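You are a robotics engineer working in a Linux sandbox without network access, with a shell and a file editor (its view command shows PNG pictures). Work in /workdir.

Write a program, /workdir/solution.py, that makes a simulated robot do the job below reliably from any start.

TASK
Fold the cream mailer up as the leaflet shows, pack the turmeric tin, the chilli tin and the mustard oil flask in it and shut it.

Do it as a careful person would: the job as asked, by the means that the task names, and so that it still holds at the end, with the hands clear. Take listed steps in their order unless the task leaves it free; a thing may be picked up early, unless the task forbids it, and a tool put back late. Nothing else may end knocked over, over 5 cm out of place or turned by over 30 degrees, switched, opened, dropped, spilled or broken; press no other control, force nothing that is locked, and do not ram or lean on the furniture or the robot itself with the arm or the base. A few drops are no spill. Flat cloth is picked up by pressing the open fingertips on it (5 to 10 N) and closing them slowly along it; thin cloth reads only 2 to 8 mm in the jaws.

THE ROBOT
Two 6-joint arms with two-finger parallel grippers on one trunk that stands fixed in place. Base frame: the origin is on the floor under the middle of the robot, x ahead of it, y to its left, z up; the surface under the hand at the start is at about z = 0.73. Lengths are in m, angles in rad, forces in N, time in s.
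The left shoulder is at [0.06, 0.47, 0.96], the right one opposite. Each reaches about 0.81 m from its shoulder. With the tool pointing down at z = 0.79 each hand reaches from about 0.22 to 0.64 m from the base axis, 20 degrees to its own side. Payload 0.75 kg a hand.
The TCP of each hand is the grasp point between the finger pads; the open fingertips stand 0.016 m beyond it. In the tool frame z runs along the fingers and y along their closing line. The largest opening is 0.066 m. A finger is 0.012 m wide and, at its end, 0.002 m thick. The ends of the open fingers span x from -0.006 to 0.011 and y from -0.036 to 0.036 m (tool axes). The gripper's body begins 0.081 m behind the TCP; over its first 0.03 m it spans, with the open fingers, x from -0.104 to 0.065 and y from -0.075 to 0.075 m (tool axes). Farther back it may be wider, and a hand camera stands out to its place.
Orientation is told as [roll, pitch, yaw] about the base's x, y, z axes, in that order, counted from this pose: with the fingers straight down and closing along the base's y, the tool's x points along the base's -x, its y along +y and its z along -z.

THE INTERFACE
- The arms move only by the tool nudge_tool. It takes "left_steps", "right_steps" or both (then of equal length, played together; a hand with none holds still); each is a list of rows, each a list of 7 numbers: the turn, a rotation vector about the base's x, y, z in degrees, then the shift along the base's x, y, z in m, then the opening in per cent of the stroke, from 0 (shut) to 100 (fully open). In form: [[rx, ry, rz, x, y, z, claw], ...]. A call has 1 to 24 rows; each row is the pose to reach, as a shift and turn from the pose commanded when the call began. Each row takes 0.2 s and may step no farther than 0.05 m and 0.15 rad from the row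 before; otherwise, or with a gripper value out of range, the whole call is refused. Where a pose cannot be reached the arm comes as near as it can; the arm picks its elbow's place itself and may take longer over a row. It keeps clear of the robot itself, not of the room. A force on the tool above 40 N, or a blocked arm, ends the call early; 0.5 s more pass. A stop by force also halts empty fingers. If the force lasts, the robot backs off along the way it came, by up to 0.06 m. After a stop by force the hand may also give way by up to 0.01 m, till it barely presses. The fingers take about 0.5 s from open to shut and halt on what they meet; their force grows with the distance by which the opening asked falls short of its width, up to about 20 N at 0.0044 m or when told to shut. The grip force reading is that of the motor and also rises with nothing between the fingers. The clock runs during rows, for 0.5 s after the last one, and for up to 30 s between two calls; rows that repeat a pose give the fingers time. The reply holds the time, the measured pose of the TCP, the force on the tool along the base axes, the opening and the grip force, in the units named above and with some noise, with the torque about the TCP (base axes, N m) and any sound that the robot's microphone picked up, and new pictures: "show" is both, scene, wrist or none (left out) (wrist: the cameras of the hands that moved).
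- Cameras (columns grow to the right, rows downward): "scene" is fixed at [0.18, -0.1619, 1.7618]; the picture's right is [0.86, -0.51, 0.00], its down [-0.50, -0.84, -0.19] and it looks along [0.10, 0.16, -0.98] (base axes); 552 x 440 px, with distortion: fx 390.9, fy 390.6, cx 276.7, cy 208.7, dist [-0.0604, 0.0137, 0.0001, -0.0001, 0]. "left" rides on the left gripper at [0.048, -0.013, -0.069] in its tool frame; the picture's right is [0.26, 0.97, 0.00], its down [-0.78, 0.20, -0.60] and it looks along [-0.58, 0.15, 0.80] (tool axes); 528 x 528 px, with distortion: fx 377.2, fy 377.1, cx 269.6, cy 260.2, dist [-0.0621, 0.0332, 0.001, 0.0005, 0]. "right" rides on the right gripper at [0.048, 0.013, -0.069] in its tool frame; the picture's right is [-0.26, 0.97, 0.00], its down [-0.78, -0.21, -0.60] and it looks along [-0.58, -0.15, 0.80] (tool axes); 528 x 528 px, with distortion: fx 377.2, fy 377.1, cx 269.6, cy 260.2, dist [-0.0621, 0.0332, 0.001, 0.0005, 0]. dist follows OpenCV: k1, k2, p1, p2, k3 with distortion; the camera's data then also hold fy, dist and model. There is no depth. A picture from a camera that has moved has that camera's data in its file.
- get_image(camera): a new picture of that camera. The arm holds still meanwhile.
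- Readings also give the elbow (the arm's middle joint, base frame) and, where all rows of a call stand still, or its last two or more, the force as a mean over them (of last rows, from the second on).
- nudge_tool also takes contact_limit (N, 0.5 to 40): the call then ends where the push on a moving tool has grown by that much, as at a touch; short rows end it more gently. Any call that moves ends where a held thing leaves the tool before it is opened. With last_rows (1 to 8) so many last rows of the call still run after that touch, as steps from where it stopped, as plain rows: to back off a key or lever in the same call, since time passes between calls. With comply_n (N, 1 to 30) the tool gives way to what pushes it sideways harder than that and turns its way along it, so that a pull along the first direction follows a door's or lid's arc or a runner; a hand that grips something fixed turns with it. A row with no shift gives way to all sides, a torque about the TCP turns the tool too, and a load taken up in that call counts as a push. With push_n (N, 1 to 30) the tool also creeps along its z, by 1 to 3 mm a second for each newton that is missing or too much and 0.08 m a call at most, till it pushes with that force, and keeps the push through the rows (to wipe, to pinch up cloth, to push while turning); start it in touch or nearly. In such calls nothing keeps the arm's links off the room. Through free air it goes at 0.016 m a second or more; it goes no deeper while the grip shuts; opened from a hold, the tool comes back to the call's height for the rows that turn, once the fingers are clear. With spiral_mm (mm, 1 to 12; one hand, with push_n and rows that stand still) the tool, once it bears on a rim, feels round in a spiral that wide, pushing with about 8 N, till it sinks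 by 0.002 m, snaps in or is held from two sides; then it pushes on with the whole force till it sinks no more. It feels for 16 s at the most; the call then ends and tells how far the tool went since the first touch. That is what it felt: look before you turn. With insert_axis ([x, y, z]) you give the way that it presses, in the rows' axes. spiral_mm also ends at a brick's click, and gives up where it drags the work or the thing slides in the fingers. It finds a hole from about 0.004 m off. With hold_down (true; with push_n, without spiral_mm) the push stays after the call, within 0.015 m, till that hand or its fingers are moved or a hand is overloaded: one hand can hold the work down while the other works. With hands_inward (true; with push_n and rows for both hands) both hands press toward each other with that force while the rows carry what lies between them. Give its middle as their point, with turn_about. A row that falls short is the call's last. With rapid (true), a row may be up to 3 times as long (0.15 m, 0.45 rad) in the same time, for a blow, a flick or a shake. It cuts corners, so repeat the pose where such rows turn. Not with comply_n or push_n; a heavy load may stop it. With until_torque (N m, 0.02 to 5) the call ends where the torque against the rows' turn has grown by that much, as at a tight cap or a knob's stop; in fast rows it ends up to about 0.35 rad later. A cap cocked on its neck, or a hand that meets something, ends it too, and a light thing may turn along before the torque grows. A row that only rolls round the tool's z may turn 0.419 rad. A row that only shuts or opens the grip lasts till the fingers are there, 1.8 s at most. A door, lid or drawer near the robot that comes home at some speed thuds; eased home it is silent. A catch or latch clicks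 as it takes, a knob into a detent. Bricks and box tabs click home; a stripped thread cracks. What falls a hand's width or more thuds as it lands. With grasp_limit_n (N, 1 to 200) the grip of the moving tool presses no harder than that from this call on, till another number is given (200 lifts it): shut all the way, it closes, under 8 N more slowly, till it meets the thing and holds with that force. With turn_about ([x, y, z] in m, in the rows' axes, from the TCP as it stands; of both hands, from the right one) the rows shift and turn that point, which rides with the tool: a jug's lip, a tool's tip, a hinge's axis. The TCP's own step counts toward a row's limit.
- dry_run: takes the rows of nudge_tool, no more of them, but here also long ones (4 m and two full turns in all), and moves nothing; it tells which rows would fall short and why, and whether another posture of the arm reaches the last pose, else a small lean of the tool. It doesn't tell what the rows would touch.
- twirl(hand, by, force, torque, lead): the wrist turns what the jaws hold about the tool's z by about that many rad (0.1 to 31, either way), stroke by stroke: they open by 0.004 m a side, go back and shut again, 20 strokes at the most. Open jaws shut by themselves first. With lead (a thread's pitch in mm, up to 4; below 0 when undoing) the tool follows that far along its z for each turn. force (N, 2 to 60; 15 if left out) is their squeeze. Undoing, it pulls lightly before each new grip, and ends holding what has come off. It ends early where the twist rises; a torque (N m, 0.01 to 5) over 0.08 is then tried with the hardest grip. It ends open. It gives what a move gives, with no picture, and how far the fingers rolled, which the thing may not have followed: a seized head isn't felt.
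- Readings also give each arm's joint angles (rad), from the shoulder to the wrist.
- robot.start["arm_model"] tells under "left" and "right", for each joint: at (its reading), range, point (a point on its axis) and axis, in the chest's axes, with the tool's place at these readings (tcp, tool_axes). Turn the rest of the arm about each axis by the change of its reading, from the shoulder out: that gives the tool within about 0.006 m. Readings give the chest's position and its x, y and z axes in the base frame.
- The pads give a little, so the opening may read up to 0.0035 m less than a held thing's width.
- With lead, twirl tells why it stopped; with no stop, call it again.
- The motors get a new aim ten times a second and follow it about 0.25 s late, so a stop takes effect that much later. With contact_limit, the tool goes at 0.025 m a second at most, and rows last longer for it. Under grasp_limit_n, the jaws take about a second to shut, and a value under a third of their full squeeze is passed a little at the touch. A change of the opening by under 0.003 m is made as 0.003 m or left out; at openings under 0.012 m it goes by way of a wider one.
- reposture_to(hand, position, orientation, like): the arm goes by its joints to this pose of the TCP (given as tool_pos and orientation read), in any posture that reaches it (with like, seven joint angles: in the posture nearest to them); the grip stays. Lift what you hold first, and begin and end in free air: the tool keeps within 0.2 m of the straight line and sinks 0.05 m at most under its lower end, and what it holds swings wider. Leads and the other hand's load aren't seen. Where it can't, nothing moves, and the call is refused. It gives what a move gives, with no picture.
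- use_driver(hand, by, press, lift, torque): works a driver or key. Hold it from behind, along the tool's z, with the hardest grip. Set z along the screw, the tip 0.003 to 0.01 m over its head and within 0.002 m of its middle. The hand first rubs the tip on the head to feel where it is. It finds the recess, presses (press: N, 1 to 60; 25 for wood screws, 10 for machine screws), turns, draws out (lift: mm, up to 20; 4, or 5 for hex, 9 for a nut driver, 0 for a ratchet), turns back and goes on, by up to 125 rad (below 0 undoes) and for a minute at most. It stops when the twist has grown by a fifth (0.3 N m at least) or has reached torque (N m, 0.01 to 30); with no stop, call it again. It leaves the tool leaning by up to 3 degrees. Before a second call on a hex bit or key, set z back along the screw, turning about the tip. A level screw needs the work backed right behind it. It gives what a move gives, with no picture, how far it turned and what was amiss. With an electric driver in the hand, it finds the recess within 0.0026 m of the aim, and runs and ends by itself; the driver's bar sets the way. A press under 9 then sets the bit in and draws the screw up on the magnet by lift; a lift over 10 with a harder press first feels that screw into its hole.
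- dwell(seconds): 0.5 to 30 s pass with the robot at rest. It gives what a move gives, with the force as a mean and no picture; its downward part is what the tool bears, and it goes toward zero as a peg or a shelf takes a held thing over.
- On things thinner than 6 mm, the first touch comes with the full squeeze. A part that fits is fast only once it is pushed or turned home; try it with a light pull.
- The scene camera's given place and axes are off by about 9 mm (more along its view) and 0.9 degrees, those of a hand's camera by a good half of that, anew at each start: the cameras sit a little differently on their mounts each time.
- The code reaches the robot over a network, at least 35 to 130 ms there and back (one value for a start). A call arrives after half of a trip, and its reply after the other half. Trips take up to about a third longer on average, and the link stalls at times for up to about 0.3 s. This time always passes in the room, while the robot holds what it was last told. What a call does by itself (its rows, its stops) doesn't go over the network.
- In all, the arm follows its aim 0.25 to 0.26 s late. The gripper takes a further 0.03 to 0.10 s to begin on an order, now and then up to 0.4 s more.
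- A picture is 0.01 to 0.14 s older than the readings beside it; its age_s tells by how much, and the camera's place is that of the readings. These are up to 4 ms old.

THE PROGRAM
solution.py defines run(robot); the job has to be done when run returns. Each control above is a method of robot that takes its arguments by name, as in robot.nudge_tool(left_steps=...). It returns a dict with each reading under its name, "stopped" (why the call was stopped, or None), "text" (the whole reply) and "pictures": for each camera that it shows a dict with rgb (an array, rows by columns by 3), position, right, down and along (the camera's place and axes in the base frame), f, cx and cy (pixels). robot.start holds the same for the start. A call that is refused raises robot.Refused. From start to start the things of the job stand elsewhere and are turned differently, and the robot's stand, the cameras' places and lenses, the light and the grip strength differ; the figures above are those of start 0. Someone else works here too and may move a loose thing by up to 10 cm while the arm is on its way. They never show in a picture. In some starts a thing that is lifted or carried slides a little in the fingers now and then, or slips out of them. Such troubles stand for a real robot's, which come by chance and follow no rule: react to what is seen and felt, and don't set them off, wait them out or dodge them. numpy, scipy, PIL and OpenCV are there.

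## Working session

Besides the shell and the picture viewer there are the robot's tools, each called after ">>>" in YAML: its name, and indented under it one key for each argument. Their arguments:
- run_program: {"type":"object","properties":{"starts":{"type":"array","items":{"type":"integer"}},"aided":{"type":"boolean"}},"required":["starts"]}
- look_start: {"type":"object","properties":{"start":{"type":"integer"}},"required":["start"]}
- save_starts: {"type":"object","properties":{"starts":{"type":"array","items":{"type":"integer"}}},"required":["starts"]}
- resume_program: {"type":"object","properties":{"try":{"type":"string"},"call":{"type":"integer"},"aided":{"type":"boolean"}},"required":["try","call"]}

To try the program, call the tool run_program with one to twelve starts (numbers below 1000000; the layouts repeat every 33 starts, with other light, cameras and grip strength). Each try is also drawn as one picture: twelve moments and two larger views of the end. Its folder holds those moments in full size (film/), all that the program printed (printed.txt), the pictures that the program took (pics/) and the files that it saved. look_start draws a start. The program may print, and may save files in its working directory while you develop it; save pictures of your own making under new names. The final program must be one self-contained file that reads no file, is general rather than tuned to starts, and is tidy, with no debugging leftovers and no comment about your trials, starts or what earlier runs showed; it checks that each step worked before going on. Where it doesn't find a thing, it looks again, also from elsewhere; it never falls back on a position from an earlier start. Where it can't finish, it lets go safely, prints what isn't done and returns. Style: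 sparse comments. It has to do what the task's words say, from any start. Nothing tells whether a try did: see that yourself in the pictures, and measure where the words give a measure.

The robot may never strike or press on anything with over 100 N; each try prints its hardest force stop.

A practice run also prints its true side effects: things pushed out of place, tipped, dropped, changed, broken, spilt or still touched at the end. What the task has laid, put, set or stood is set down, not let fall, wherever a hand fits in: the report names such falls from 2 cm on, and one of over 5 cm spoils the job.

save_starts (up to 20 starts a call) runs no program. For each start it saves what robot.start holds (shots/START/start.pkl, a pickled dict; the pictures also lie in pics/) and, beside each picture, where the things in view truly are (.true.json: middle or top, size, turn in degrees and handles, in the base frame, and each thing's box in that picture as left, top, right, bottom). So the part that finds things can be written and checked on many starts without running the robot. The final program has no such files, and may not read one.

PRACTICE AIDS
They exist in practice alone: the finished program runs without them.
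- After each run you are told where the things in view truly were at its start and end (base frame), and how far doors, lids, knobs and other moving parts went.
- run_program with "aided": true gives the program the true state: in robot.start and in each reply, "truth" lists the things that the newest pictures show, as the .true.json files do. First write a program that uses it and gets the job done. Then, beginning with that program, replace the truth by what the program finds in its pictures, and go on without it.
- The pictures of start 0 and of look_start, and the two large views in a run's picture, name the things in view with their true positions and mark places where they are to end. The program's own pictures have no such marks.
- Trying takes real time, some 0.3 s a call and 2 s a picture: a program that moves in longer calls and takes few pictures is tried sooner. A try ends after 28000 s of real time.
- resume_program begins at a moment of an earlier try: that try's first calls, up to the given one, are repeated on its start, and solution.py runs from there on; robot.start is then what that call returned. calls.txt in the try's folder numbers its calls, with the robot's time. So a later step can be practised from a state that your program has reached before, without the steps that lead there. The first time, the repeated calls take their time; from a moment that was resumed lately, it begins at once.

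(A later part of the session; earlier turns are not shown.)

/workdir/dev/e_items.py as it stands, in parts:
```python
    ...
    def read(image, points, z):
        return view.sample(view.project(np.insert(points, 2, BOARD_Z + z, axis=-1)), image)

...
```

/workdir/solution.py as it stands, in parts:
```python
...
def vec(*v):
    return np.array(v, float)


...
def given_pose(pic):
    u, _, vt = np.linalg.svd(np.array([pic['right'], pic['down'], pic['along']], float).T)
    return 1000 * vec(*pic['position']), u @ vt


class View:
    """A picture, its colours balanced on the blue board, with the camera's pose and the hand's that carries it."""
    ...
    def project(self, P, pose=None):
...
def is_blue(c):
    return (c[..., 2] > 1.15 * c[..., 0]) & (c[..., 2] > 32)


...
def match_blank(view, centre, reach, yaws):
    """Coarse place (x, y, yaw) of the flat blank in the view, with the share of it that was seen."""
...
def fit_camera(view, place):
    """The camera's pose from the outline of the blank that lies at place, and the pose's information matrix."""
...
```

```bash
cd /workdir && grep -n "^class \|^def " solution.py; sed -n '/^class View/,/^class Robot/p' solution.py | head -150; cat runs/077_start2001/pics/003_scene.json; ls shots | wc -l; ls runs | wc -l; ls dev
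```

```text
27:class Trouble(Exception):
33:def vec(*v):
37:def unit(v):
41:def sin(a):
45:def cos(a):
49:def rx(a):
54:def ry(a):
59:def rz(a):
64:def turn(v):
68:def turn_of(R):
72:def shifted(pose, x):
76:def lean(azimuth, tilt, spin=0):
90:def shoulder(hand):
94:def forward(hand, q):
102:def inverse(hand, p, R):
116:def sag_and_play(q):
126:class Arm:
216:def given_pose(pic):
221:class View:
285:def is_blue(c):
289:def is_cream(c):
305:def blank_edges():
317:def match_blank(view, centre, reach, yaws):
338:def find_board(view, place):
348:def find_leaflet(view, place):
356:def edge_profiles(view, pose, P, along, out, reach):
365:def peak(d, slope, score):
371:def fit_camera(view, place):
396:def locate_camera(view, place, reach):
407:def tip_point(gap, finger):
415:def at(tip, R, gap=0., finger=0, push=(0, 0, 0)):
419:def between(a, b, u):
424:class Robot:
559:def parked(hand, aside=0):
563:def looking_at(arm, target, R, distance):
568:def fit_arms(bot, shots, place):
592:def look_round(bot, hand, place):
613:def calibrate(bot):
643:def panels():
672:class Box:
719:def panel_edges():
744:class Shape:
772:class Sight:
828:def shift_box(sight, box, reach):
845:def support(sights, box, slack=1.5):
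850:def chain_moves(names):
855:def place_moves(box):
865:def climb(sights, box, moves, steps):
882:def choose(sights, box, options):
895:def refine(sights, box, names, reaches):
934:def angles_to_try(name):
944:def fit_box(views, board, box, hoped):
980:def label_edge(item, yaw):
992:def rough_places(view, item, z, tint, bounds):
1006:def find_items(view, bounds):
1048:class Folder:
1294:def hand_balls(hand, pose):
1302:def item_balls(item, spot):
1307:class Room:
1328:class Packer(Folder):
1536:class Job(Packer):
1703:def undone(job):
1709:def run(robot):
class View:
    """A picture, its colours balanced on the blue board, with the camera's pose and the hand's that carries it."""

    def __init__(self, pic, pose, q=None, hand=None):
        self.rgb = np.ascontiguousarray(pic['rgb'])
        self.soft = cv2.GaussianBlur(self.rgb.astype(np.float32), (0, 0), .7)
        board = self.soft[is_blue(self.soft)]
        if len(board) > 5000:
            self.soft *= vec(85, 102, 121) / np.percentile(board, 65, axis=0)
        self.K = np.array([[pic['f'], 0, pic['cx']], [0, pic.get('fy', pic['f']), pic['cy']], [0, 0, 1.]])
        self.dist = vec(*pic.get('dist', [0] * 5))
        self.size = vec(*self.rgb.shape[1::-1])
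        self.pose, self.q, self.hand = pose, q, hand

    def project(self, P, pose=None):
        c, R = self.pose if pose is None else pose
        X = (P - c) @ R
        z = np.maximum(X[..., 2], .1)
        x, y = X[..., 0] / z, X[..., 1] / z
        k1, k2, p1, p2, k3 = self.dist
        r2 = np.minimum(x * x + y * y, 2.)
        g = 1 + r2 * (k1 + r2 * (k2 + r2 * k3))
        u = x * g + 2 * p1 * np.clip(x * y, -2, 2) + p2 * (r2 + 2 * np.minimum(x * x, 2))
        v = y * g + 2 * p2 * np.clip(x * y, -2, 2) + p1 * (r2 + 2 * np.minimum(y * y, 2))
        return np.stack([u, v], -1) * self.K[[0, 1], [0, 1]] + self.K[:2, 2]

    def on_plane(self, uv, z):
        n = cv2.undistortPoints(np.array(uv, float).reshape(-1, 1, 2), self.K, self.dist).reshape(-1, 2)
        rays = np.c_[n, np.ones(len(n))] @ self.pose[1].T
        return self.pose[0] + rays * ((z - self.pose[0][2]) / rays[:, 2])[:, None]

    def sample(self, uv, image=None):
        uv = np.clip(uv, -1e4, 1e4).astype(np.float32)
        return cv2.remap(self.soft if image is None else image, uv[..., 0], uv[..., 1], cv2.INTER_LINEAR)

    def inside(self, uv, margin=6):
        return ((uv > margin) & (uv < self.size - 1 - margin)).all(-1)

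    def covered(self):
        """Where the robot hides the view: the fingers of the camera's own hand, or else whatever is dark."""
        if self.hand is None:
            dark = ((self.soft.max(-1) < 75) & ~is_blue(self.soft)).astype(np.uint8)
            return cv2.dilate(cv2.morphologyEx(dark, cv2.MORPH_OPEN, np.ones((4, 4))), np.ones((7, 7))) > 0
        mask = np.zeros(self.soft.shape[:2], np.uint8)
        for finger in (1, -1):
            outline = np.linspace(FINGER[:4], FINGER[4:], 12).reshape(-1, 3) + [0, self.hand.gap / 2, 0]
            uv = self.project(self.hand.p + outline * [1, finger, 1] @ self.hand.R.T)
            cv2.fillConvexPoly(mask, cv2.convexHull(np.clip(uv, -2e3, 2e3).astype(np.int32)), 1)
        return cv2.dilate(mask, np.ones((17, 17))) > 0

    def mask(self, corners):
        """The part of the picture that shows a patch of the board's plane."""
        grid = np.mgrid[1.5:self.size[1]:4, 1.5:self.size[0]:4]
        points = self.on_plane(grid[::-1].reshape(2, -1).T, BOARD_Z)[:, None, :2] - corners
        edges = np.roll(corners, -1, 0) - corners
        sides = points[..., 0] * edges[:, 1] - points[..., 1] * edges[:, 0]
        within = ((sides > 0).all(1) | (sides < 0).all(1)).reshape(grid.shape[1:])
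        return cv2.resize(within.astype(np.float32), self.rgb.shape[1::-1])

    def from_above(self, xs, ys, z, image=None):
        X, Y = np.meshgrid(xs, ys, indexing='ij')
        return self.sample(self.project(np.stack([X, Y, np.full(X.shape, z)], -1)), image)


def is_blue(c):
    return (c[..., 2] > 1.15 * c[..., 0]) & (c[..., 2] > 32)


def is_cream(c):
    return (c[..., 0] > .97 * c[..., 2]) & (c[..., 0] > 90) & (c[..., 2] > .6 * c[..., 0])


# ---------------------------------------------------------------- the flat blank

HALF_BLANK = np.array([
    (-103.1, 10.5), (-103.1, 89), (-101.6, 89.2), (-100.2, 110.4), (-85.7, 135.5), (-57.1, 135.5), (-53.6, 132),
    (-53.1, 91), (-52, 91), (-52, 145), (-49, 145.2), (-46, 198.4), (46, 198.4), (49, 145.2), (52, 145), (52, 91),
    (53.1, 91), (53.6, 132), (57.1, 135.5), (85.7, 135.5), (100.2, 110.4), (101.6, 89.2), (103, 89), (105.2, 82.1),
    (107.6, 93.9), (116.3, 105.2), (129, 115.9), (147.4, 126.8), (183.3, 126.8), (198.5, 83.8), (202.9, 84),
    (202.9, 78.7), (231.9, 78.8), (239.5, 75.6), (246.5, 69.8), (249.4, 60.3), (249.4, 0)])
BLANK = np.r_[HALF_BLANK, HALF_BLANK[::-1] * [1, -1]]
OUTER_EDGES = 0, 2, 3, 4, 10, 11, 12, 18, 19, 20, 24, 25, 26, 27, 28, 31, 32, 33, 34, 35


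def blank_edges():
    points, normals = [], []
    for i in OUTER_EDGES:
        a, b = HALF_BLANK[i], HALF_BLANK[i + 1]
        length, t = np.linalg.norm(b - a), unit(b - a)
        for d in np.arange(3, length - 2, 4.):
            for s in (1, -1):
                points.append([*((a + t * d) * [1, s]), 0])
                normals.append([-t[1], t[0] * s, 0])
    return np.array(points), np.array(normals)


def match_blank(view, centre, reach, yaws):
    """Coarse place (x, y, yaw) of the flat blank in the view, with the share of it that was seen."""
    step = 3.
    xs = centre[0] + np.arange(-140 - reach, 290 + reach, step)
    ys = centre[1] + np.arange(-240 - reach, 240 + reach, step)
    top = view.from_above(xs, ys, BOARD_Z + CARD)
    seen = is_cream(top).astype(np.float32) - is_blue(top)
    best = (-1, None)
    for yaw in yaws:
        shape = np.zeros((int(430 / step), int(480 / step)), np.uint8)
        corners = (BLANK @ rz(yaw)[:2, :2].T + [140, 240]) / step
        cv2.fillPoly(shape, [np.round(corners[:, ::-1] * 16).astype(np.int32)], 1, shift=4)
        ring = cv2.dilate(shape, np.ones((9, 9), np.uint8)) - shape
        rim = shape - cv2.erode(shape, np.ones((9, 9), np.uint8))
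        pattern = rim.astype(np.float32) - ring
        _, score, _, (j, i) = cv2.minMaxLoc(cv2.matchTemplate(seen, pattern, cv2.TM_CCORR) / np.abs(pattern).sum())
        if score > best[0]:
            best = score, vec(xs[i] + 140, ys[j] + 240, yaw)
    return best


def find_board(view, place):
    """The corners of the blue board on which the blank lies."""
    xs, ys = place[0] + np.arange(-250, 450, 2.), place[1] + np.arange(-550, 550, 2.)
    top = view.from_above(xs, ys, BOARD_Z)
    blue = cv2.morphologyEx((is_blue(top) & (top[..., 2] > 70)).astype(np.uint8), cv2.MORPH_OPEN, np.ones((7, 7)))
    _, parts, stats, _ = cv2.connectedComponentsWithStats(blue)
    large = np.isin(parts, 1 + np.flatnonzero(stats[1:, 4] > 600)).astype(np.uint8)
    return cv2.boxPoints(cv2.minAreaRect(cv2.findNonZero(large)))[:, ::-1] * 2 + [xs[0], ys[0]]


def find_leaflet(view, place):
    """The x at which the leaflet, which stands behind the board, is in the flat blank's way."""
    xs, ys = place[0] + np.arange(264, 420, 2.), place[1] + np.arange(-90, 91, 4.)
    top = view.from_above(xs, ys, BOARD_Z)
    pale = (top[..., 2] > .75 * top[..., 0]) & (top[..., 0] > 110) & ~is_blue(top)
    return min(xs[pale.mean(1) > .12], default=xs[-1]) + 10


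def edge_profiles(view, pose, P, along, out, reach):
    uv = view.project(P, pose)
    t = unit(view.project(P + along, pose) - uv)
    n = np.c_[t[:, 1], -t[:, 0]]
    n *= np.where(((view.project(P + out, pose) - uv) * n).sum(1) < 0, -1, 1)[:, None]
    d = np.arange(-reach - 5, reach + 5.01, .5)
    return uv, n, d, view.sample(uv[:, None] + n[:, None] * d[None, :, None])


def peak(d, slope, score):
    i, k = np.arange(len(score)), np.clip(score.argmax(1), 1, len(d) - 2)
    a, b, c = slope[i, k - 1], slope[i, k], slope[i, k + 1]
    return d[k] + .5 * np.clip((a - c) / (2 * (a - 2 * b + c) - 1e-9), -1, 1), score[i, k]


{"position": [0.1075, -0.1681, 1.71], "right": [0.4465, -0.8948, 0.0], "down": [-0.8428, -0.4205, -0.3359], "along": [0.3006, 0.15, -0.9419], "f": 446.3, "cx": 276.7, "cy": 208.7, "fy": 445.9, "dist": [-0.0604, 0.0137, 0.0001, -0.0001, 0], "model": "radial", "age_s": 0.08}33
146
a_core.py
b_cal.py
base0.py
c_box.py
clean.sh
d_see.py
e10.py
e11.py
e12.py
e13.py
e14.py
e15.py
e16.py
e17.py
e2.py
e3.py
e4.py
e5.py
e6.py
e7.py
e8.py
e9.py
e_items.py
ends.py
f_steps.py
fit1.py
fit2.py
fit3.py
fit4.py
full.py
g_lid.py
geo.py
good_074.py
good_076.py
h_main.py
it.py
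kin0.py
layouts.pkl
lib.py
mk.sh
mock.py
mont.py
old_shut.py
reg.py
sets.py
sm.sh
stiff.py
tr.sh
tt.sh
unused.py
vis0.py
vt.py
z_dev.py
```

```bash
cd /workdir && cat > /tmp/cast.py <<'E'
import sys,glob,json,numpy as np,cv2
sys.path.insert(0,'/workdir')
import solution as S
def load(f):
    j=json.load(open(f[:-4]+'.json'))
    if 'position' not in j:
        j=json.load(open(sorted(glob.glob(f.rsplit('/',1)[0]+'/000_'+f.split('_')[-1][:-4]+'.json'))[0]))
    j['rgb']=cv2.imread(f)[...,::-1]; return j
if __name__=='__main__':
  for n in ('003','006','009'):
    p=load(f'/workdir/runs/077_start2001/pics/{n}_scene.png')
    raw=cv2.GaussianBlur(p['rgb'].astype(np.float32),(0,0),.7)
    v=S.View(p,S.given_pose(p))
    pts=np.array([[300,200,742],[500,150,742],[300,-400,742],[520,-300,742],[348,-120,743],[500,-120,743]],float)
    uv=v.project(pts)
    print(n,'blue px',S.is_blue(raw).sum(),'raw',[raw[int(b),int(a)].round().tolist() for a,b in uv])
    print('   balanced',[v.soft[int(b),int(a)].round().tolist() for a,b in uv])
    sc,pl=S.match_blank(v,S.vec(350,-50),210,np.arange(-30,31,2)); print('   ',sc,pl,S.fit_camera(v,pl) is not None)
E
python3 /tmp/cast.py; sed -n 371,405p solution.py; sed -n 968,1046p solution.py; sed -n '/def look(/,/^    def /p' solution.py; cat dev/vt.py dev/it.py dev/mock.py | head -150
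```

```text
003 blue px 1465 raw [[94.0, 94.0, 104.0], [102.0, 92.0, 99.0], [61.0, 61.0, 65.0], [111.0, 113.0, 124.0], [255.0, 212.0, 167.0], [254.0, 213.0, 168.0]]
   balanced [[94.0, 94.0, 104.0], [102.0, 92.0, 99.0], [61.0, 61.0, 65.0], [111.0, 113.0, 124.0], [255.0, 212.0, 167.0], [254.0, 213.0, 168.0]]
    0.3369738459587097 [ 356. -131.    0.] False
006 blue px 2230 raw [[90.0, 91.0, 100.0], [98.0, 88.0, 94.0], [93.0, 93.0, 102.0], [105.0, 106.0, 118.0], [252.0, 201.0, 157.0], [254.0, 204.0, 160.0]]
   balanced [[90.0, 91.0, 100.0], [98.0, 88.0, 94.0], [93.0, 93.0, 102.0], [105.0, 106.0, 118.0], [252.0, 201.0, 157.0], [254.0, 204.0, 160.0]]
    0.334926038980484 [ 356. -131.    0.] False
009 blue px 2206 raw [[90.0, 91.0, 100.0], [97.0, 87.0, 94.0], [102.0, 103.0, 113.0], [105.0, 106.0, 118.0], [254.0, 203.0, 159.0], [253.0, 203.0, 159.0]]
   balanced [[90.0, 91.0, 100.0], [97.0, 87.0, 94.0], [102.0, 103.0, 113.0], [105.0, 106.0, 118.0], [254.0, 203.0, 159.0], [253.0, 203.0, 159.0]]
    0.33856654167175293 [ 356. -131.    0.] False
def fit_camera(view, place):
    """The camera's pose from the outline of the blank that lies at place, and the pose's information matrix."""
    P, N = blank_edges()
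    P, N = P @ rz(place[2]).T + [place[0], place[1], BOARD_Z + CARD], N @ rz(place[2]).T
    pose = view.pose
    for reach in (20, 14, 8, 4, 3, 2):
        uv, n, d, colour = edge_profiles(view, pose, P, np.cross([0, 0, 1], N), N, reach)
        slope = -np.gradient(colour[..., 0], axis=1) * 2
        wanted = np.zeros(slope.shape, bool)
        wanted[:, 10:-10] = is_blue(colour)[:, 20:] & is_cream(colour)[:, 4:-16]
        offset, strength = peak(d, slope, slope * wanted)
        ok = (strength > 8) & view.inside(uv)
        if ok.sum() < 40:
            return None
        found = (uv + n * offset[:, None])[ok]
        for _ in range(3):
            e, *others = [((view.project(P[ok], shifted(pose, x)) - found) * n[ok]).sum(1)
                          for x in np.r_[np.zeros((1, 6)), np.eye(6) * .01]]
            J = (np.array(others) - e).T / .01
            w = 1 / (1 + (e / max(.4, reach / 5)) ** 2)
            H = J.T @ (J * w[:, None]) + np.diag([.1] * 3 + [.3] * 3) * (reach ** 2 / 4 if reach > 4 else .01)
            pose = shifted(pose, -np.linalg.solve(H, J.T @ (w * e)))
    return (pose, H / .4 ** 2) if np.median(np.abs(e)) < .5 else None


def locate_camera(view, place, reach):
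    score, seen = match_blank(view, place, reach, place[2] + np.arange(-8, 9, 2))
    if score < .08:
        return None
    R = rz(place[2] - seen[2])
    view.pose = R @ (view.pose[0] - [*seen[:2], 0]) + [*place[:2], 0], R @ view.pose[1]
    return fit_camera(view, place)


# ---------------------------------------------------------------- motion


# ---------------------------------------------------------------- seeing the tins and the flask

Item = namedtuple('Item', 'name hand width height slot roll')
TURMERIC = Item('turmeric tin', 'left', 41, 26, 50, 12)
CHILLI = Item('chilli tin', 'left', 41, 26, -53, -14)
FLASK = Item('mustard oil flask', 'right', 34, 21, 0, 0)
ITEMS = TURMERIC, CHILLI, FLASK
Spot = namedtuple('Spot', 'centre yaw')


def label_edge(item, yaw):
    """Pairs of points round the item's white label: one on its coloured rim, and one on the label."""
    if item is FLASK:
        rows = np.array([(x, 11 * s, 0, s) for s in (1, -1) for x in np.linspace(-17, 17, 9)]
                        + [(20.2 * s, y, s, 0) for s in (1, -1) for y in np.linspace(-8, 8, 5)])
        points, out = rows[:, :2], rows[:, 2:]
    else:
        out = np.array([(cos(a), sin(a)) for a in range(0, 360, 12)])
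        points = 17.7 * out
    return np.stack([points + 1.7 * out, points - 2.2 * out]) @ rz(yaw)[:2, :2].T


def rough_places(view, item, z, tint, bounds):
    """The few places (x, y, yaw) that look most like the item's label."""
    xs, ys = (np.arange(*b, 2.) for b in bounds)
    top, yaws, scores = view.from_above(xs, ys, BOARD_Z + z, tint), range(0, 180, 15 if item is FLASK else 180), []
    for yaw in yaws:
        rim, label = (np.histogram2d(*points.T, [np.arange(-27, 28, 2)] * 2)[0] for points in label_edge(item, yaw))
        scores.append(cv2.filter2D(np.minimum(top, .3), -1, rim) - cv2.filter2D(np.abs(top), -1, label))
    best = np.max(scores, axis=0)
    for _ in range(8):
        j, i = cv2.minMaxLoc(best)[3]
        yield xs[i], ys[j], yaws[np.argmax([score[i, j] for score in scores])]
        cv2.circle(best, (j, i), 6, -100, -1)


def find_items(view, bounds):
    """Where the items lie that a view shows within the bounds (x, y). Only ratios count, so that shadows do no harm."""
    r, g, b = view.soft.transpose(2, 0, 1)
    red, yellow, green, pale = (r - g) / (r + 15), (g - b) / (r + 15), (g - np.maximum(r, b)) / (g + 15), np.log(b + 15)

    def read(image, points, z):
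        return view.sample(view.project(np.insert(points, 2, BOARD_Z + z, axis=-1)), image)

    found = {}
    for item, height_error in itertools.product(ITEMS, (0, -4, 4) if view.hand else (0,)):
        if item in found:
            continue
        tint = red - np.abs(yellow) if item is CHILLI else 1.5 * yellow - red.clip(0)
        z, best = item.height + height_error, 0
        for place in rough_places(view, item, z, tint, bounds):
            turns = range(-12, 13, 2) if item is FLASK else [0]
            tries = np.array(list(itertools.product(turns, range(-4, 5), range(-4, 5))))[:, [1, 2, 0]] + place
            rim, label = np.repeat(np.stack([label_edge(item, place[2] + a) for a in turns], 1), 81, 1) + tries[:, None, :2]
            contrast = np.minimum((read(tint, rim, z) - read(tint, label, z).clip(0)) / .06,
                                  (read(pale, label, z) - read(pale, rim, z)) / .15)
            scores = (contrast.clip(0) / (1 + np.abs(contrast))).mean(1)
            weights = np.exp(40 * (scores - scores.max()))
            *centre, yaw = weights @ tries / weights.sum()
            inside = centre + label_edge(item, yaw)[1] * vec(.2, .45, .7)[:, None, None]
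            sure = (contrast[scores.argmax()] / .7).clip(0, 1).mean() > .84 and np.percentile(read(red, inside, z), 85) < .3
            if item is FLASK:
                way = vec(cos(yaw), sin(yaw))
                cap = (read(green, centre + np.arange(29, 38)[:, None] * [[way], [-way]], 15).mean(1) * [1, -1]).sum()
                centre, yaw, sure = centre + 7 * way * np.sign(cap), yaw + 180 * (cap < 0), sure and abs(cap) > .04
            if sure and scores.max() > best:
                found[item], best = Spot(vec(*centre), yaw), scores.max()
    return found


# ---------------------------------------------------------------- folding

UP = vec(0, 0, 1)
WORK = vec(340, -20, 0)
REST = (0, 170, 198), (7, -60, 90)
Rim = namedtuple('Rim', 'hinge way radius slant finger lift')

    def look(self, camera):
        pic = self.robot.get_image(camera=camera)['pictures'][camera]
        if camera == 'scene':
            return View(pic, self.scene_pose)
        arm = self.arms[camera]
        c, Rc = given_pose(pic)
        R = Rc @ arm.mount[1].T
        q = inverse(camera, c - R @ arm.mount[0], R)
        q = q if q is not None and np.abs(q - arm.q).max() < .03 else arm.q
        return View(pic, arm.camera(q), q, Pose(*arm.pose(q), arm.gap))


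# ---------------------------------------------------------------- calibration

def parked(hand, aside=0):
    return Pose(vec(300, (360 + aside) * SIDE[hand], 970), DOWN)


def looking_at(arm, target, R, distance):
    c, Rc = arm.mount
    return Pose(target - R @ (c + unit(Rc[:, 2] + [.08, -.06 * SIDE[arm.hand], .06]) * distance), R)


def fit_arms(bot, shots, place):
    """Fit both arms' calibrations, and the frame that they share, to camera poses seen from the blank."""
    floor = np.diag([.2 ** 2] * 3 + [.04 ** 2] * 3)
    weights = [np.linalg.cholesky(np.linalg.inv(np.linalg.inv(H) + floor)).T for _, _, _, H in shots]
    origin = vec(place[0], place[1], 0)

    def moved(pose, x):
# helpers to replay a survey offline (exec after lib.py, sets.py)
import time
def ck(run, n):
    _, ex, _ = pickle.load(open(glob.glob(f'/workdir/runs/{run}*/ck_{n}.pkl')[0], 'rb')); b = Box(ex['place']); b.folds.update(ex['folds']); b.locked = set(ex['locked']); return b
def views(run, n):
    d = glob.glob(f'/workdir/runs/{run}*/views')[0]
    return [load_view(f'{d}/{n - 2 + i:03d}_{c}.pkl') for i, c in enumerate(('left', 'right', 'scene'))]
def overlay(V, box, dots=True):
    ims = []
    for v in V:
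        s = Sight(v, BD); sc = 1.5 if v.hand else 3.5
        im = cv2.resize(v.rgb, None, fx=sc, fy=sc, interpolation=cv2.INTER_CUBIC); k, uv, step, way = s.trace(Shape(box))
        for p in uv if dots else (): cv2.circle(im, tuple(np.round(((p + .5) * sc - .5) * 16).astype(int)), 18, (255, 0, 0), -1, cv2.LINE_AA, 4)
        c = (v.project(box.point(20, 0, 40)) * sc).astype(int); x = int(np.clip(c[0] - 260, 0, im.shape[1] - 520)); y = int(np.clip(c[1] - 260, 0, im.shape[0] - 520))
        ims.append(im[y:y + 520, x:x + 520])
    return np.hstack(ims)
def save(*rows): cv2.imwrite('/tmp/a.png', np.vstack(rows)[..., ::-1])
def board_of(run):
    d = glob.glob(f'/workdir/runs/{run}*')[0]; st = pickle.load(open(d + '/ck_37.pkl', 'rb'))
    v = load_view(d + '/views/003_scene.pkl'); v.pose = st[0]['scene_pose']; return find_board(v, st[1]['place'])
# item detection over logged views: python3 dev/it.py 'PATTERN' [-v]
for f in ('lib','sets','vt'): exec(open(f'/workdir/dev/{f}.py').read())
def cases(pattern):
    for r in sorted(glob.glob('/workdir/runs/'+pattern)):
        if not os.path.exists(r+'/ck_37.pkl'): continue
        place=pickle.load(open(r+'/ck_37.pkl','rb'))[1]['place']
        for f in sorted(glob.glob(r+'/views/*.pkl')):
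            if int(os.path.basename(f)[:3])>=35: yield f,place
if __name__=='__main__':
  st=Counter(); errs=[]; miss=[]; T=0
  for f,place in cases(sys.argv[1]):
    v=load_view(f); t0=time.time(); got=find_items(v,((180,place[0]+290),(place[1]-520,place[1]+520))); T+=time.time()-t0; kind='scene' if v.hand is None else 'hand'; st['n']+=1
    for it in ITEMS:
        t=v.d['truth'].get(it.name); g=got.get(it)
        if t is None:
            if g: st[kind,'unlisted']+=1; print('UNLISTED',f[14:],it.name,g)
            continue
        c=1000*vec(*t['centre']); uv=v.project(c+[0,0,12]); 
        if g is None:
            if v.inside(uv,45): st[kind,'miss']+=1; miss.append((f,it,uv))
            continue
        e=np.linalg.norm(g.centre-c[:2]); errs.append(e); st[kind,'ok']+=1
        if e>14: print('FAR',f[14:],it.name,e.round(1),g)
        if it is FLASK and abs((g.yaw-t['yaw']+180)%360-180)>8: print('YAW',f[14:],g,t['yaw'])
  print(dict(st),np.percentile(errs,[50,90,99]).round(1),'time',T/st['n'])
  ims=[]
  for f,it,uv in miss[::max(1,len(miss)//60+1)]:
    v=load_view(f); r=20 if v.hand is None else 90
    im=cv2.resize(cv2.getRectSubPix(v.rgb,(2*r,2*r),tuple(map(float,uv))),(150,150)); cv2.putText(im,f[15:17]+f[23:-4].replace('/views','')[:9]+it.name[0],(1,10),0,.38,(255,255,0)); ims.append(im)
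  while len(ims)%10 or not ims: ims.append(np.zeros((150,150,3),np.uint8))
  save(*[np.hstack(ims[i:i+10]) for i in range(0,len(ims),10)])
# offline dry run (exec after lib.py and geo.py)
START = pickle.load(open('/workdir/shots/0/start.pkl', 'rb'))
class Mock(Robot):
    def __init__(s, box, start=None):
        class R: start = START
        Robot.__init__(s, R); s.box = box; s.log = []; s.t = 0; s.n = 0; s.items = []
        for h in HANDS:
            p = start[h] if start else parked(h); a = s.arms[h]; a.goal = a.q = a.solve(*p[:2]); a.claw = p.gap; a.command = p; a.anchored = True
            a.order = s.spy(a)
    def spy(s, a):
        def order(q, row):
            if np.abs(q - a.goal).max() > .3: print('  JUMP', s.n, a.hand, (q - a.goal).round(2))
            out = Arm.order(a, q, row); a.q = q; a.gap = row.gap; s.pending.setdefault(a.hand, []).append(row); return out
        return order
    def move(s, *a, **k):
        s.pending = {}; s.n += 1; fr = sys._getframe(1); fr = fr.f_back if fr.f_code.co_name == 'go' else fr
        Robot.move(s, *a, **k)
        for i in range(len(next(iter(s.pending.values())))):
            s.log.append((s.n, {h: s.pending[h][i] if h in s.pending else s.aimed(h) for h in HANDS}, s.box.place.copy(), dict(s.box.folds), fr.f_code.co_name))
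    def dummy(s): pass
    def play(s, orders, holding):
        orders = s.short_steps(orders)
        for h in orders[0]: s.arms[h].command = orders[-1][h]
        s.t += .65 + .2 * len(orders)
    def wait(s, t): s.t += t + .1
    def report(s, limit=5, every=1, skip=()):
        for n, grp in itertools.groupby(s.log, lambda e: e[0]):
            grp = list(grp); worst = {}; q5 = 9; q6 = 0
            for k, (_, poses, place, folds, tag) in enumerate(grp):
                if k % every and k != len(grp) - 1: continue
                b = Box(place); b.folds = folds; BP = box_pieces(b) + s.items; flat = {k for k, f in b.frames().items() if f[1][2, 2] > .999}
                HP = {h: named(h, hand_pieces(h, p)) for h, p in poses.items()}; out = clear(HP['left'], HP['right'], limit + 8)
                for h in HP:
                    out += clear(HP[h], BP + [PLATE], limit) + [x for x in [(p.V[:, 2].min() - BOARD_Z, p.name, 'board') for p in HP[h][2:]] if x[0] < limit]
                    q = inverse(h, *poses[h][:2]); q5 = min(q5, q[4]); q6 = max(q6, abs(q[5]))
                for d, a, c in out:
                    if a[2:3] == 'f' and (c in flat or c in skip): continue
                    if d < worst.get((a, c), (99,))[0]: worst[a, c] = d, k
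            txt = '; '.join(f'{d:.0f} {a}/{c}@{k}' for (a, c), (d, k) in sorted(worst.items(), key=lambda e: e[1]))
            if txt or q5 < .3 or q6 > 2.9: print(n, tag, f'({len(grp)}) q5 {q5:.2f} q6 {q6:.2f}', txt)
        print('time', round(s.t, 1), 'calls', s.n); s.log = []
    def picture(s, entry, **kw):
        _, poses, place, folds, _ = entry; b = Box(place); b.folds = folds
        return draw(box_pieces(b) + s.items + sum((hand_pieces(h, p) for h, p in poses.items()), []), b.point(0, 0, 60), **kw)
_reach = Arm.reach
def _loud(a, pose):
    if a.solve(*pose[:2]) is None: print('  LEANED', a.hand, (pose.p + pose.R @ tip_point(0, 0)).round(0), inverse(a.hand, *pose[:2]))
    return _reach(a, pose)
Arm.reach = _loud
```

>>> save_starts:
  starts: [3000,3001,3002,3003,3004,3005,3006,3007,3008,3009,3010,3011,3012,3013,3014,3015,3016,3017,3018,3019]

```text
shots/3000: start.pkl, pics/000_scene.true.json, pics/000_right.true.json, pics/000_left.true.json
shots/3001: start.pkl, pics/000_scene.true.json, pics/000_right.true.json, pics/000_left.true.json
shots/3002: start.pkl, pics/000_scene.true.json, pics/000_right.true.json, pics/000_left.true.json
shots/3003: start.pkl, pics/000_scene.true.json, pics/000_right.true.json, pics/000_left.true.json
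shots/3004: start.pkl, pics/000_scene.true.json, pics/000_right.true.json, pics/000_left.true.json
shots/3005: start.pkl, pics/000_scene.true.json, pics/000_right.true.json, pics/000_left.true.json
shots/3006: start.pkl, pics/000_scene.true.json, pics/000_right.true.json, pics/000_left.true.json
shots/3007: start.pkl, pics/000_scene.true.json, pics/000_right.true.json, pics/000_left.true.json
shots/3008: start.pkl, pics/000_scene.true.json, pics/000_right.true.json, pics/000_left.true.json
shots/3009: start.pkl, pics/000_scene.true.json, pics/000_right.true.json, pics/000_left.true.json
shots/3010: start.pkl, pics/000_scene.true.json, pics/000_right.true.json, pics/000_left.true.json
shots/3011: start.pkl, pics/000_scene.true.json, pics/000_right.true.json, pics/000_left.true.json
shots/3012: start.pkl, pics/000_scene.true.json, pics/000_right.true.json, pics/000_left.true.json
shots/3013: start.pkl, pics/000_scene.true.json, pics/000_right.true.json, pics/000_left.true.json
shots/3014: start.pkl, pics/000_scene.true.json, pics/000_right.true.json, pics/000_left.true.json
shots/3015: start.pkl, pics/000_scene.true.json, pics/000_right.true.json, pics/000_left.true.json
shots/3016: start.pkl, pics/000_scene.true.json, pics/000_right.true.json, pics/000_left.true.json
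shots/3017: start.pkl, pics/000_scene.true.json, pics/000_right.true.json, pics/000_left.true.json
shots/3018: start.pkl, pics/000_scene.true.json, pics/000_right.true.json, pics/000_left.true.json
shots/3019: start.pkl, pics/000_scene.true.json, pics/000_right.true.json, pics/000_left.true.json
```

>>> save_starts:
  starts: [3020,3021,3022,3023,3024,3025,3026,3027,3028,3029,3030,3031,3032,3033,3034,3035,3036,3037,3038,3039]

```text
shots/3020: start.pkl, pics/000_scene.true.json, pics/000_right.true.json, pics/000_left.true.json
shots/3021: start.pkl, pics/000_scene.true.json, pics/000_right.true.json, pics/000_left.true.json
shots/3022: start.pkl, pics/000_scene.true.json, pics/000_right.true.json, pics/000_left.true.json
shots/3023: start.pkl, pics/000_scene.true.json, pics/000_right.true.json, pics/000_left.true.json
shots/3024: start.pkl, pics/000_scene.true.json, pics/000_right.true.json, pics/000_left.true.json
shots/3025: start.pkl, pics/000_scene.true.json, pics/000_right.true.json, pics/000_left.true.json
shots/3026: start.pkl, pics/000_scene.true.json, pics/000_right.true.json, pics/000_left.true.json
shots/3027: start.pkl, pics/000_scene.true.json, pics/000_right.true.json, pics/000_left.true.json
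shots/3028: start.pkl, pics/000_scene.true.json, pics/000_right.true.json, pics/000_left.true.json
shots/3029: start.pkl, pics/000_scene.true.json, pics/000_right.true.json, pics/000_left.true.json
shots/3030: start.pkl, pics/000_scene.true.json, pics/000_right.true.json, pics/000_left.true.json
shots/3031: start.pkl, pics/000_scene.true.json, pics/000_right.true.json, pics/000_left.true.json
shots/3032: start.pkl, pics/000_scene.true.json, pics/000_right.true.json, pics/000_left.true.json
shots/3033: start.pkl, pics/000_scene.true.json, pics/000_right.true.json, pics/000_left.true.json
shots/3034: start.pkl, pics/000_scene.true.json, pics/000_right.true.json, pics/000_left.true.json
shots/3035: start.pkl, pics/000_scene.true.json, pics/000_right.true.json, pics/000_left.true.json
shots/3036: start.pkl, pics/000_scene.true.json, pics/000_right.true.json, pics/000_left.true.json
shots/3037: start.pkl, pics/000_scene.true.json, pics/000_right.true.json, pics/000_left.true.json
shots/3038: start.pkl, pics/000_scene.true.json, pics/000_right.true.json, pics/000_left.true.json
shots/3039: start.pkl, pics/000_scene.true.json, pics/000_right.true.json, pics/000_left.true.json
```

>>> save_starts:
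  starts: [3040,3041,3042,3043,3044,3045,3046,3047,3048,3049,3050,3051,3052,3053,3054,3055,3056,3057,3058,3059]

```text
shots/3040: start.pkl, pics/000_scene.true.json, pics/000_right.true.json, pics/000_left.true.json
shots/3041: start.pkl, pics/000_scene.true.json, pics/000_right.true.json, pics/000_left.true.json
shots/3042: start.pkl, pics/000_scene.true.json, pics/000_right.true.json, pics/000_left.true.json
shots/3043: start.pkl, pics/000_scene.true.json, pics/000_right.true.json, pics/000_left.true.json
shots/3044: start.pkl, pics/000_scene.true.json, pics/000_right.true.json, pics/000_left.true.json
shots/3045: start.pkl, pics/000_scene.true.json, pics/000_right.true.json, pics/000_left.true.json
shots/3046: start.pkl, pics/000_scene.true.json, pics/000_right.true.json, pics/000_left.true.json
shots/3047: start.pkl, pics/000_scene.true.json, pics/000_right.true.json, pics/000_left.true.json
shots/3048: start.pkl, pics/000_scene.true.json, pics/000_right.true.json, pics/000_left.true.json
shots/3049: start.pkl, pics/000_scene.true.json, pics/000_right.true.json, pics/000_left.true.json
shots/3050: start.pkl, pics/000_scene.true.json, pics/000_right.true.json, pics/000_left.true.json
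shots/3051: start.pkl, pics/000_scene.true.json, pics/000_right.true.json, pics/000_left.true.json
shots/3052: start.pkl, pics/000_scene.true.json, pics/000_right.true.json, pics/000_left.true.json
shots/3053: start.pkl, pics/000_scene.true.json, pics/000_right.true.json, pics/000_left.true.json
shots/3054: start.pkl, pics/000_scene.true.json, pics/000_right.true.json, pics/000_left.true.json
shots/3055: start.pkl, pics/000_scene.true.json, pics/000_right.true.json, pics/000_left.true.json
shots/3056: start.pkl, pics/000_scene.true.json, pics/000_right.true.json, pics/000_left.true.json
shots/3057: start.pkl, pics/000_scene.true.json, pics/000_right.true.json, pics/000_left.true.json
shots/3058: start.pkl, pics/000_scene.true.json, pics/000_right.true.json, pics/000_left.true.json
shots/3059: start.pkl, pics/000_scene.true.json, pics/000_right.true.json, pics/000_left.true.json
```

>>> save_starts:
  starts: [3060,3061,3062,3063,3064,3065,3066,3067,3068,3069,3070,3071,3072,3073,3074,3075,3076,3077,3078,3079]

```text
shots/3060: start.pkl, pics/000_scene.true.json, pics/000_right.true.json, pics/000_left.true.json
shots/3061: start.pkl, pics/000_scene.true.json, pics/000_right.true.json, pics/000_left.true.json
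shots/3062: start.pkl, pics/000_scene.true.json, pics/000_right.true.json, pics/000_left.true.json
shots/3063: start.pkl, pics/000_scene.true.json, pics/000_right.true.json, pics/000_left.true.json
shots/3064: start.pkl, pics/000_scene.true.json, pics/000_right.true.json, pics/000_left.true.json
shots/3065: start.pkl, pics/000_scene.true.json, pics/000_right.true.json, pics/000_left.true.json
shots/3066: start.pkl, pics/000_scene.true.json, pics/000_right.true.json, pics/000_left.true.json
shots/3067: start.pkl, pics/000_scene.true.json, pics/000_right.true.json, pics/000_left.true.json
shots/3068: start.pkl, pics/000_scene.true.json, pics/000_right.true.json, pics/000_left.true.json
shots/3069: start.pkl, pics/000_scene.true.json, pics/000_right.true.json, pics/000_left.true.json
shots/3070: start.pkl, pics/000_scene.true.json, pics/000_right.true.json, pics/000_left.true.json
shots/3071: start.pkl, pics/000_scene.true.json, pics/000_right.true.json, pics/000_left.true.json
shots/3072: start.pkl, pics/000_scene.true.json, pics/000_right.true.json, pics/000_left.true.json
shots/3073: start.pkl, pics/000_scene.true.json, pics/000_right.true.json, pics/000_left.true.json
shots/3074: start.pkl, pics/000_scene.true.json, pics/000_right.true.json, pics/000_left.true.json
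shots/3075: start.pkl, pics/000_scene.true.json, pics/000_right.true.json, pics/000_left.true.json
shots/3076: start.pkl, pics/000_scene.true.json, pics/000_right.true.json, pics/000_left.true.json
shots/3077: start.pkl, pics/000_scene.true.json, pics/000_right.true.json, pics/000_left.true.json
shots/3078: start.pkl, pics/000_scene.true.json, pics/000_right.true.json, pics/000_left.true.json
shots/3079: start.pkl, pics/000_scene.true.json, pics/000_right.true.json, pics/000_left.true.json
```

>>> save_starts:
  starts: [3080,3081,3082,3083,3084,3085,3086,3087,3088,3089,3090,3091,3092,3093,3094,3095,3096,3097,3098,3099]

```text
shots/3080: start.pkl, pics/000_scene.true.json, pics/000_right.true.json, pics/000_left.true.json
shots/3081: start.pkl, pics/000_scene.true.json, pics/000_right.true.json, pics/000_left.true.json
shots/3082: start.pkl, pics/000_scene.true.json, pics/000_right.true.json, pics/000_left.true.json
shots/3083: start.pkl, pics/000_scene.true.json, pics/000_right.true.json, pics/000_left.true.json
shots/3084: start.pkl, pics/000_scene.true.json, pics/000_right.true.json, pics/000_left.true.json
shots/3085: start.pkl, pics/000_scene.true.json, pics/000_right.true.json, pics/000_left.true.json
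shots/3086: start.pkl, pics/000_scene.true.json, pics/000_right.true.json, pics/000_left.true.json
shots/3087: start.pkl, pics/000_scene.true.json, pics/000_right.true.json, pics/000_left.true.json
shots/3088: start.pkl, pics/000_scene.true.json, pics/000_right.true.json, pics/000_left.true.json
shots/3089: start.pkl, pics/000_scene.true.json, pics/000_right.true.json, pics/000_left.true.json
shots/3090: start.pkl, pics/000_scene.true.json, pics/000_right.true.json, pics/000_left.true.json
shots/3091: start.pkl, pics/000_scene.true.json, pics/000_right.true.json, pics/000_left.true.json
shots/3092: start.pkl, pics/000_scene.true.json, pics/000_right.true.json, pics/000_left.true.json
shots/3093: start.pkl, pics/000_scene.true.json, pics/000_right.true.json, pics/000_left.true.json
shots/3094: start.pkl, pics/000_scene.true.json, pics/000_right.true.json, pics/000_left.true.json
shots/3095: start.pkl, pics/000_scene.true.json, pics/000_right.true.json, pics/000_left.true.json
shots/3096: start.pkl, pics/000_scene.true.json, pics/000_right.true.json, pics/000_left.true.json
shots/3097: start.pkl, pics/000_scene.true.json, pics/000_right.true.json, pics/000_left.true.json
shots/3098: start.pkl, pics/000_scene.true.json, pics/000_right.true.json, pics/000_left.true.json
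shots/3099: start.pkl, pics/000_scene.true.json, pics/000_right.true.json, pics/000_left.true.json
```

>>> save_starts:
  starts: [3100,3101,3102,3103,3104,3105,3106,3107,3108,3109,3110,3111,3112,3113,3114,3115,3116,3117,3118,3119]

```text
shots/3100: start.pkl, pics/000_scene.true.json, pics/000_right.true.json, pics/000_left.true.json
shots/3101: start.pkl, pics/000_scene.true.json, pics/000_right.true.json, pics/000_left.true.json
shots/3102: start.pkl, pics/000_scene.true.json, pics/000_right.true.json, pics/000_left.true.json
shots/3103: start.pkl, pics/000_scene.true.json, pics/000_right.true.json, pics/000_left.true.json
shots/3104: start.pkl, pics/000_scene.true.json, pics/000_right.true.json, pics/000_left.true.json
shots/3105: start.pkl, pics/000_scene.true.json, pics/000_right.true.json, pics/000_left.true.json
shots/3106: start.pkl, pics/000_scene.true.json, pics/000_right.true.json, pics/000_left.true.json
shots/3107: start.pkl, pics/000_scene.true.json, pics/000_right.true.json, pics/000_left.true.json
shots/3108: start.pkl, pics/000_scene.true.json, pics/000_right.true.json, pics/000_left.true.json
shots/3109: start.pkl, pics/000_scene.true.json, pics/000_right.true.json, pics/000_left.true.json
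shots/3110: start.pkl, pics/000_scene.true.json, pics/000_right.true.json, pics/000_left.true.json
shots/3111: start.pkl, pics/000_scene.true.json, pics/000_right.true.json, pics/000_left.true.json
shots/3112: start.pkl, pics/000_scene.true.json, pics/000_right.true.json, pics/000_left.true.json
shots/3113: start.pkl, pics/000_scene.true.json, pics/000_right.true.json, pics/000_left.true.json
shots/3114: start.pkl, pics/000_scene.true.json, pics/000_right.true.json, pics/000_left.true.json
shots/3115: start.pkl, pics/000_scene.true.json, pics/000_right.true.json, pics/000_left.true.json
shots/3116: start.pkl, pics/000_scene.true.json, pics/000_right.true.json, pics/000_left.true.json
shots/3117: start.pkl, pics/000_scene.true.json, pics/000_right.true.json, pics/000_left.true.json
shots/3118: start.pkl, pics/000_scene.true.json, pics/000_right.true.json, pics/000_left.true.json
shots/3119: start.pkl, pics/000_scene.true.json, pics/000_right.true.json, pics/000_left.true.json
```

```bash
cd /workdir; nproc; cat > /tmp/cast2.py <<'E'
import sys,glob,json,pickle,numpy as np,cv2
sys.path.insert(0,'/workdir'); sys.path.insert(0,'/tmp')
import solution as S
rows=[]
for d in sorted(glob.glob('/workdir/shots/*')):
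    st=pickle.load(open(d+'/start.pkl','rb')); n=int(d.split('/')[-1])
    tr=[json.load(open(f)) for f in glob.glob(d+'/pics/*.true.json')]
    things=[t for x in tr for t in (x if isinstance(x,list) else x.get('things',x.get('truth',[])))]
    m=[t for t in things if t['name']=='blue styling board']
    if not m: print('noboard',n); continue
    c=1000*np.array(m[0].get('centre',m[0].get('middle')))
    for cam,p in st['pictures'].items():
        v=S.View(p,S.given_pose(p)); raw=cv2.GaussianBlur(p['rgb'].astype(np.float32),(0,0),.7)
        mask=v.mask(c[:2]+np.array([[-170,-380],[170,-380],[170,380],[-170,380]]))>.9
        px=raw[mask]; px=px[px[:,2]>45]; r=px[:,2]/(px[:,0]+1)
        b=px[r>.88*np.percentile(r,92)]
        card=px[(px[:,0]>150)&(r<.8*np.percentile(r,92))]
        rows.append((n,cam,*np.percentile(b,65,axis=0),S.is_blue(raw).sum(),*np.median(card,0),*np.median(v.soft[mask][(raw[mask][:,2]>45)][r>.88*np.percentile(r,92)],0)))
pickle.dump(rows,open('/tmp/casts.pkl','wb'))
for cam in ('scene','left','right'):
    R=np.array([r[2:] for r in rows if r[1]==cam]); N=np.array([r[0] for r in rows if r[1]==cam])
    br=R[:,2]/R[:,0]; gr=R[:,1]/np.sqrt(R[:,0]*R[:,2])
    print(cam,len(R),'B/R',np.percentile(br,[0,2,10,50,90,98,100]).round(2),'G',np.percentile(gr,[0,10,50,90,100]).round(2),'level',np.percentile(R[:,1],[0,2,10,50,90,98,100]).round())
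    print('  reddest',[(N[i],br[i].round(2),int(R[i,3])) for i in np.argsort(br)[:6]])
    print('  bluest',[(N[i],br[i].round(2),int(R[i,3])) for i in np.argsort(br)[-6:]])
    print('  darkest',[(N[i],R[i,1].round()) for i in np.argsort(R[:,1])[:5]],'brightest',[(N[i],R[i,1].round()) for i in np.argsort(R[:,1])[-5:]])
    print('  balanced board',np.percentile(R[:,7:10],[0,5,50,95,100],axis=0).round().tolist())
E
python3 /tmp/cast2.py 2>&1 | sed 's/np\.\(int64\|float64\)(\([^)]*\))/\2/g'
```

```text
2
noboard 0
noboard 1
noboard 11
noboard 13
noboard 14
noboard 16
noboard 17
noboard 18
noboard 19
noboard 20
noboard 23
noboard 24
noboard 25
noboard 27
noboard 29
noboard 3
noboard 3002
noboard 3003
noboard 3008
noboard 3010
noboard 3011
noboard 3012
noboard 3017
noboard 3018
noboard 3019
noboard 3021
noboard 3024
noboard 3028
noboard 3031
noboard 3032
noboard 3033
noboard 3037
noboard 3038
noboard 3039
noboard 3040
Traceback (most recent call last):
  File "/tmp/cast2.py", line 16, in <module>
    b=px[r>.88*np.percentile(r,92)]
               ~~~~~~~~~~~~~^^^^^^
IndexError: index -1 is out of bounds for axis 0 with size 0
```

```bash
cd /workdir && python3 - <<'E'
s=open('/tmp/cast2.py').read()
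s=s.replace("m=[t for t in things if t['name']=='blue styling board']","m=[t for t in things if t['name']=='cream mailer']")
s=s.replace("m[0].get('middle')))","m[0].get('middle')))+[65,0,0]")
s=s.replace("        b=px[","        if len(r)<500: print('few',n,cam,mask.sum()); continue\n        b=px[")
open('/tmp/cast2.py','w').write(s)
E
python3 /tmp/cast2.py 2>&1 | sed 's/np\.\(int64\|float64\)(\([^)]*\))/\2/g' | tail -40
```

```text
few 3042 left 0
scene 153 B/R [1.1  1.27 1.31 1.44 1.56 1.65 1.68] G [0.97 0.99 1.01 1.02 1.05] level [ 84.  94.  99. 113. 132. 140. 150.]
  reddest [(3112, 1.1, 1533), (3003, 1.22, 18043), (3027, 1.26, 20158), (3111, 1.27, 17092), (3026, 1.27, 16592), (3055, 1.27, 12439)]
  bluest [(3002, 1.63, 19670), (3116, 1.64, 19128), (3019, 1.65, 21483), (3016, 1.66, 19370), (3045, 1.66, 23815), (3053, 1.68, 22869)]
  darkest [(12, 84.0), (3065, 91.0), (3019, 92.0), (4, 94.0), (3007, 94.0)] brightest [(15, 139.0), (20, 140.0), (32, 145.0), (22, 147.0), (3003, 150.0)]
  balanced board [[74.0, 88.0, 105.0], [77.0, 92.0, 110.0], [81.0, 98.0, 117.0], [83.0, 101.0, 119.0], [121.0, 124.0, 134.0]]
left 152 B/R [1.23 1.27 1.33 1.45 1.57 1.64 1.73] G [0.97 0.99 1.   1.02 1.04] level [ 71.  79.  84. 100. 118. 129. 141.]
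  reddest [(3055, 1.23, 80445), (3018, 1.25, 59437), (3005, 1.25, 69226), (3104, 1.27, 58638), (3097, 1.29, 68720), (3056, 1.29, 58930)]
  bluest [(21, 1.63, 80115), (3100, 1.64, 77777), (16, 1.64, 65293), (3019, 1.66, 78559), (3016, 1.69, 61594), (3088, 1.73, 61201)]
  darkest [(3006, 71.0), (3070, 75.0), (3016, 76.0), (8, 79.0), (3014, 80.0)] brightest [(3100, 128.0), (3034, 129.0), (3083, 130.0), (14, 136.0), (3045, 141.0)]
  balanced board [[77.0, 93.0, 111.0], [79.0, 95.0, 113.0], [82.0, 98.0, 116.0], [83.0, 100.0, 119.0], [85.0, 102.0, 121.0]]
right 153 B/R [1.27 1.28 1.35 1.46 1.61 1.69 1.83] G [0.96 0.99 1.01 1.03 1.06] level [ 71.  78.  87.  99. 119. 129. 137.]
  reddest [(5, 1.27, 74114), (3003, 1.27, 56927), (22, 1.27, 59696), (3070, 1.28, 66729), (27, 1.29, 54564), (3092, 1.29, 62206)]
  bluest [(23, 1.68, 67707), (29, 1.69, 58897), (31, 1.69, 53962), (3029, 1.71, 67303), (3006, 1.78, 65138), (3013, 1.83, 51136)]
  darkest [(3083, 71.0), (3107, 72.0), (3014, 75.0), (4, 78.0), (3081, 78.0)] brightest [(3001, 128.0), (3114, 129.0), (3093, 131.0), (3027, 132.0), (3026, 137.0)]
  balanced board [[71.0, 85.0, 100.0], [74.0, 88.0, 104.0], [80.0, 96.0, 113.0], [84.0, 101.0, 120.0], [86.0, 103.0, 122.0]]
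```

```bash
cd /workdir && python3 - <<'E'
import cv2,numpy as np,pickle
L=[(3042,'left'),(3042,'right'),(3042,'scene'),(3112,'scene'),(3003,'scene'),(3013,'right'),(3053,'scene'),(3006,'left')]
ims=[]
for n,c in L:
    st=pickle.load(open(f'shots/{n}/start.pkl','rb')); im=cv2.resize(st['pictures'][c]['rgb'][...,::-1].copy(),(360,320)); cv2.putText(im,f'{n} {c}',(4,18),0,.6,(0,0,255),2); ims.append(im)
cv2.imwrite('/tmp/v.png',np.vstack([np.hstack(ims[i:i+4]) for i in (0,4)]))
st=pickle.load(open('shots/3042/start.pkl','rb')); print({k:v for k,v in st.items() if k not in('pictures','arm_model','text')})
E
```

```text
{'stopped': None, 't': 0.0, 'left_tool_pos': [0.3146, 0.7305, 1.0541], 'left_orientation': [-0.026, 0.024, 0.0], 'left_force': [0.8, 0.7, -0.1], 'left_ft_torque': [0.03, 0.04, 0.0], 'left_finger_gap': 0.066, 'left_grip_force': 0.0, 'left_joint angles': [-0.798, 0.04, 0.0, 1.543, 0.0, 1.595, -0.798], 'left_elbow': [0.1102, 0.521, 1.2571], 'right_tool_pos': [0.3376, -0.1065, 1.0447], 'right_orientation': [-0.009, 0.007, 0.002], 'right_force': [-0.3, 0.3, 1.1], 'right_ft_torque': [0.0, 0.01, -0.02], 'right_finger_gap': 0.066, 'right_grip_force': 0.1, 'right_joint angles': [0.918, 0.358, 0.0, 1.133, 0.0, 1.665, 0.916], 'right_elbow': [0.1581, -0.3421, 1.2199], 'chest position': [-0.0001, -0.0002, 0.96], 'chest axes': [[1.0, 0.0, 0.0], [0.0, 1.0, 0.0], [0.0, 0.0, 1.0]]}
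```

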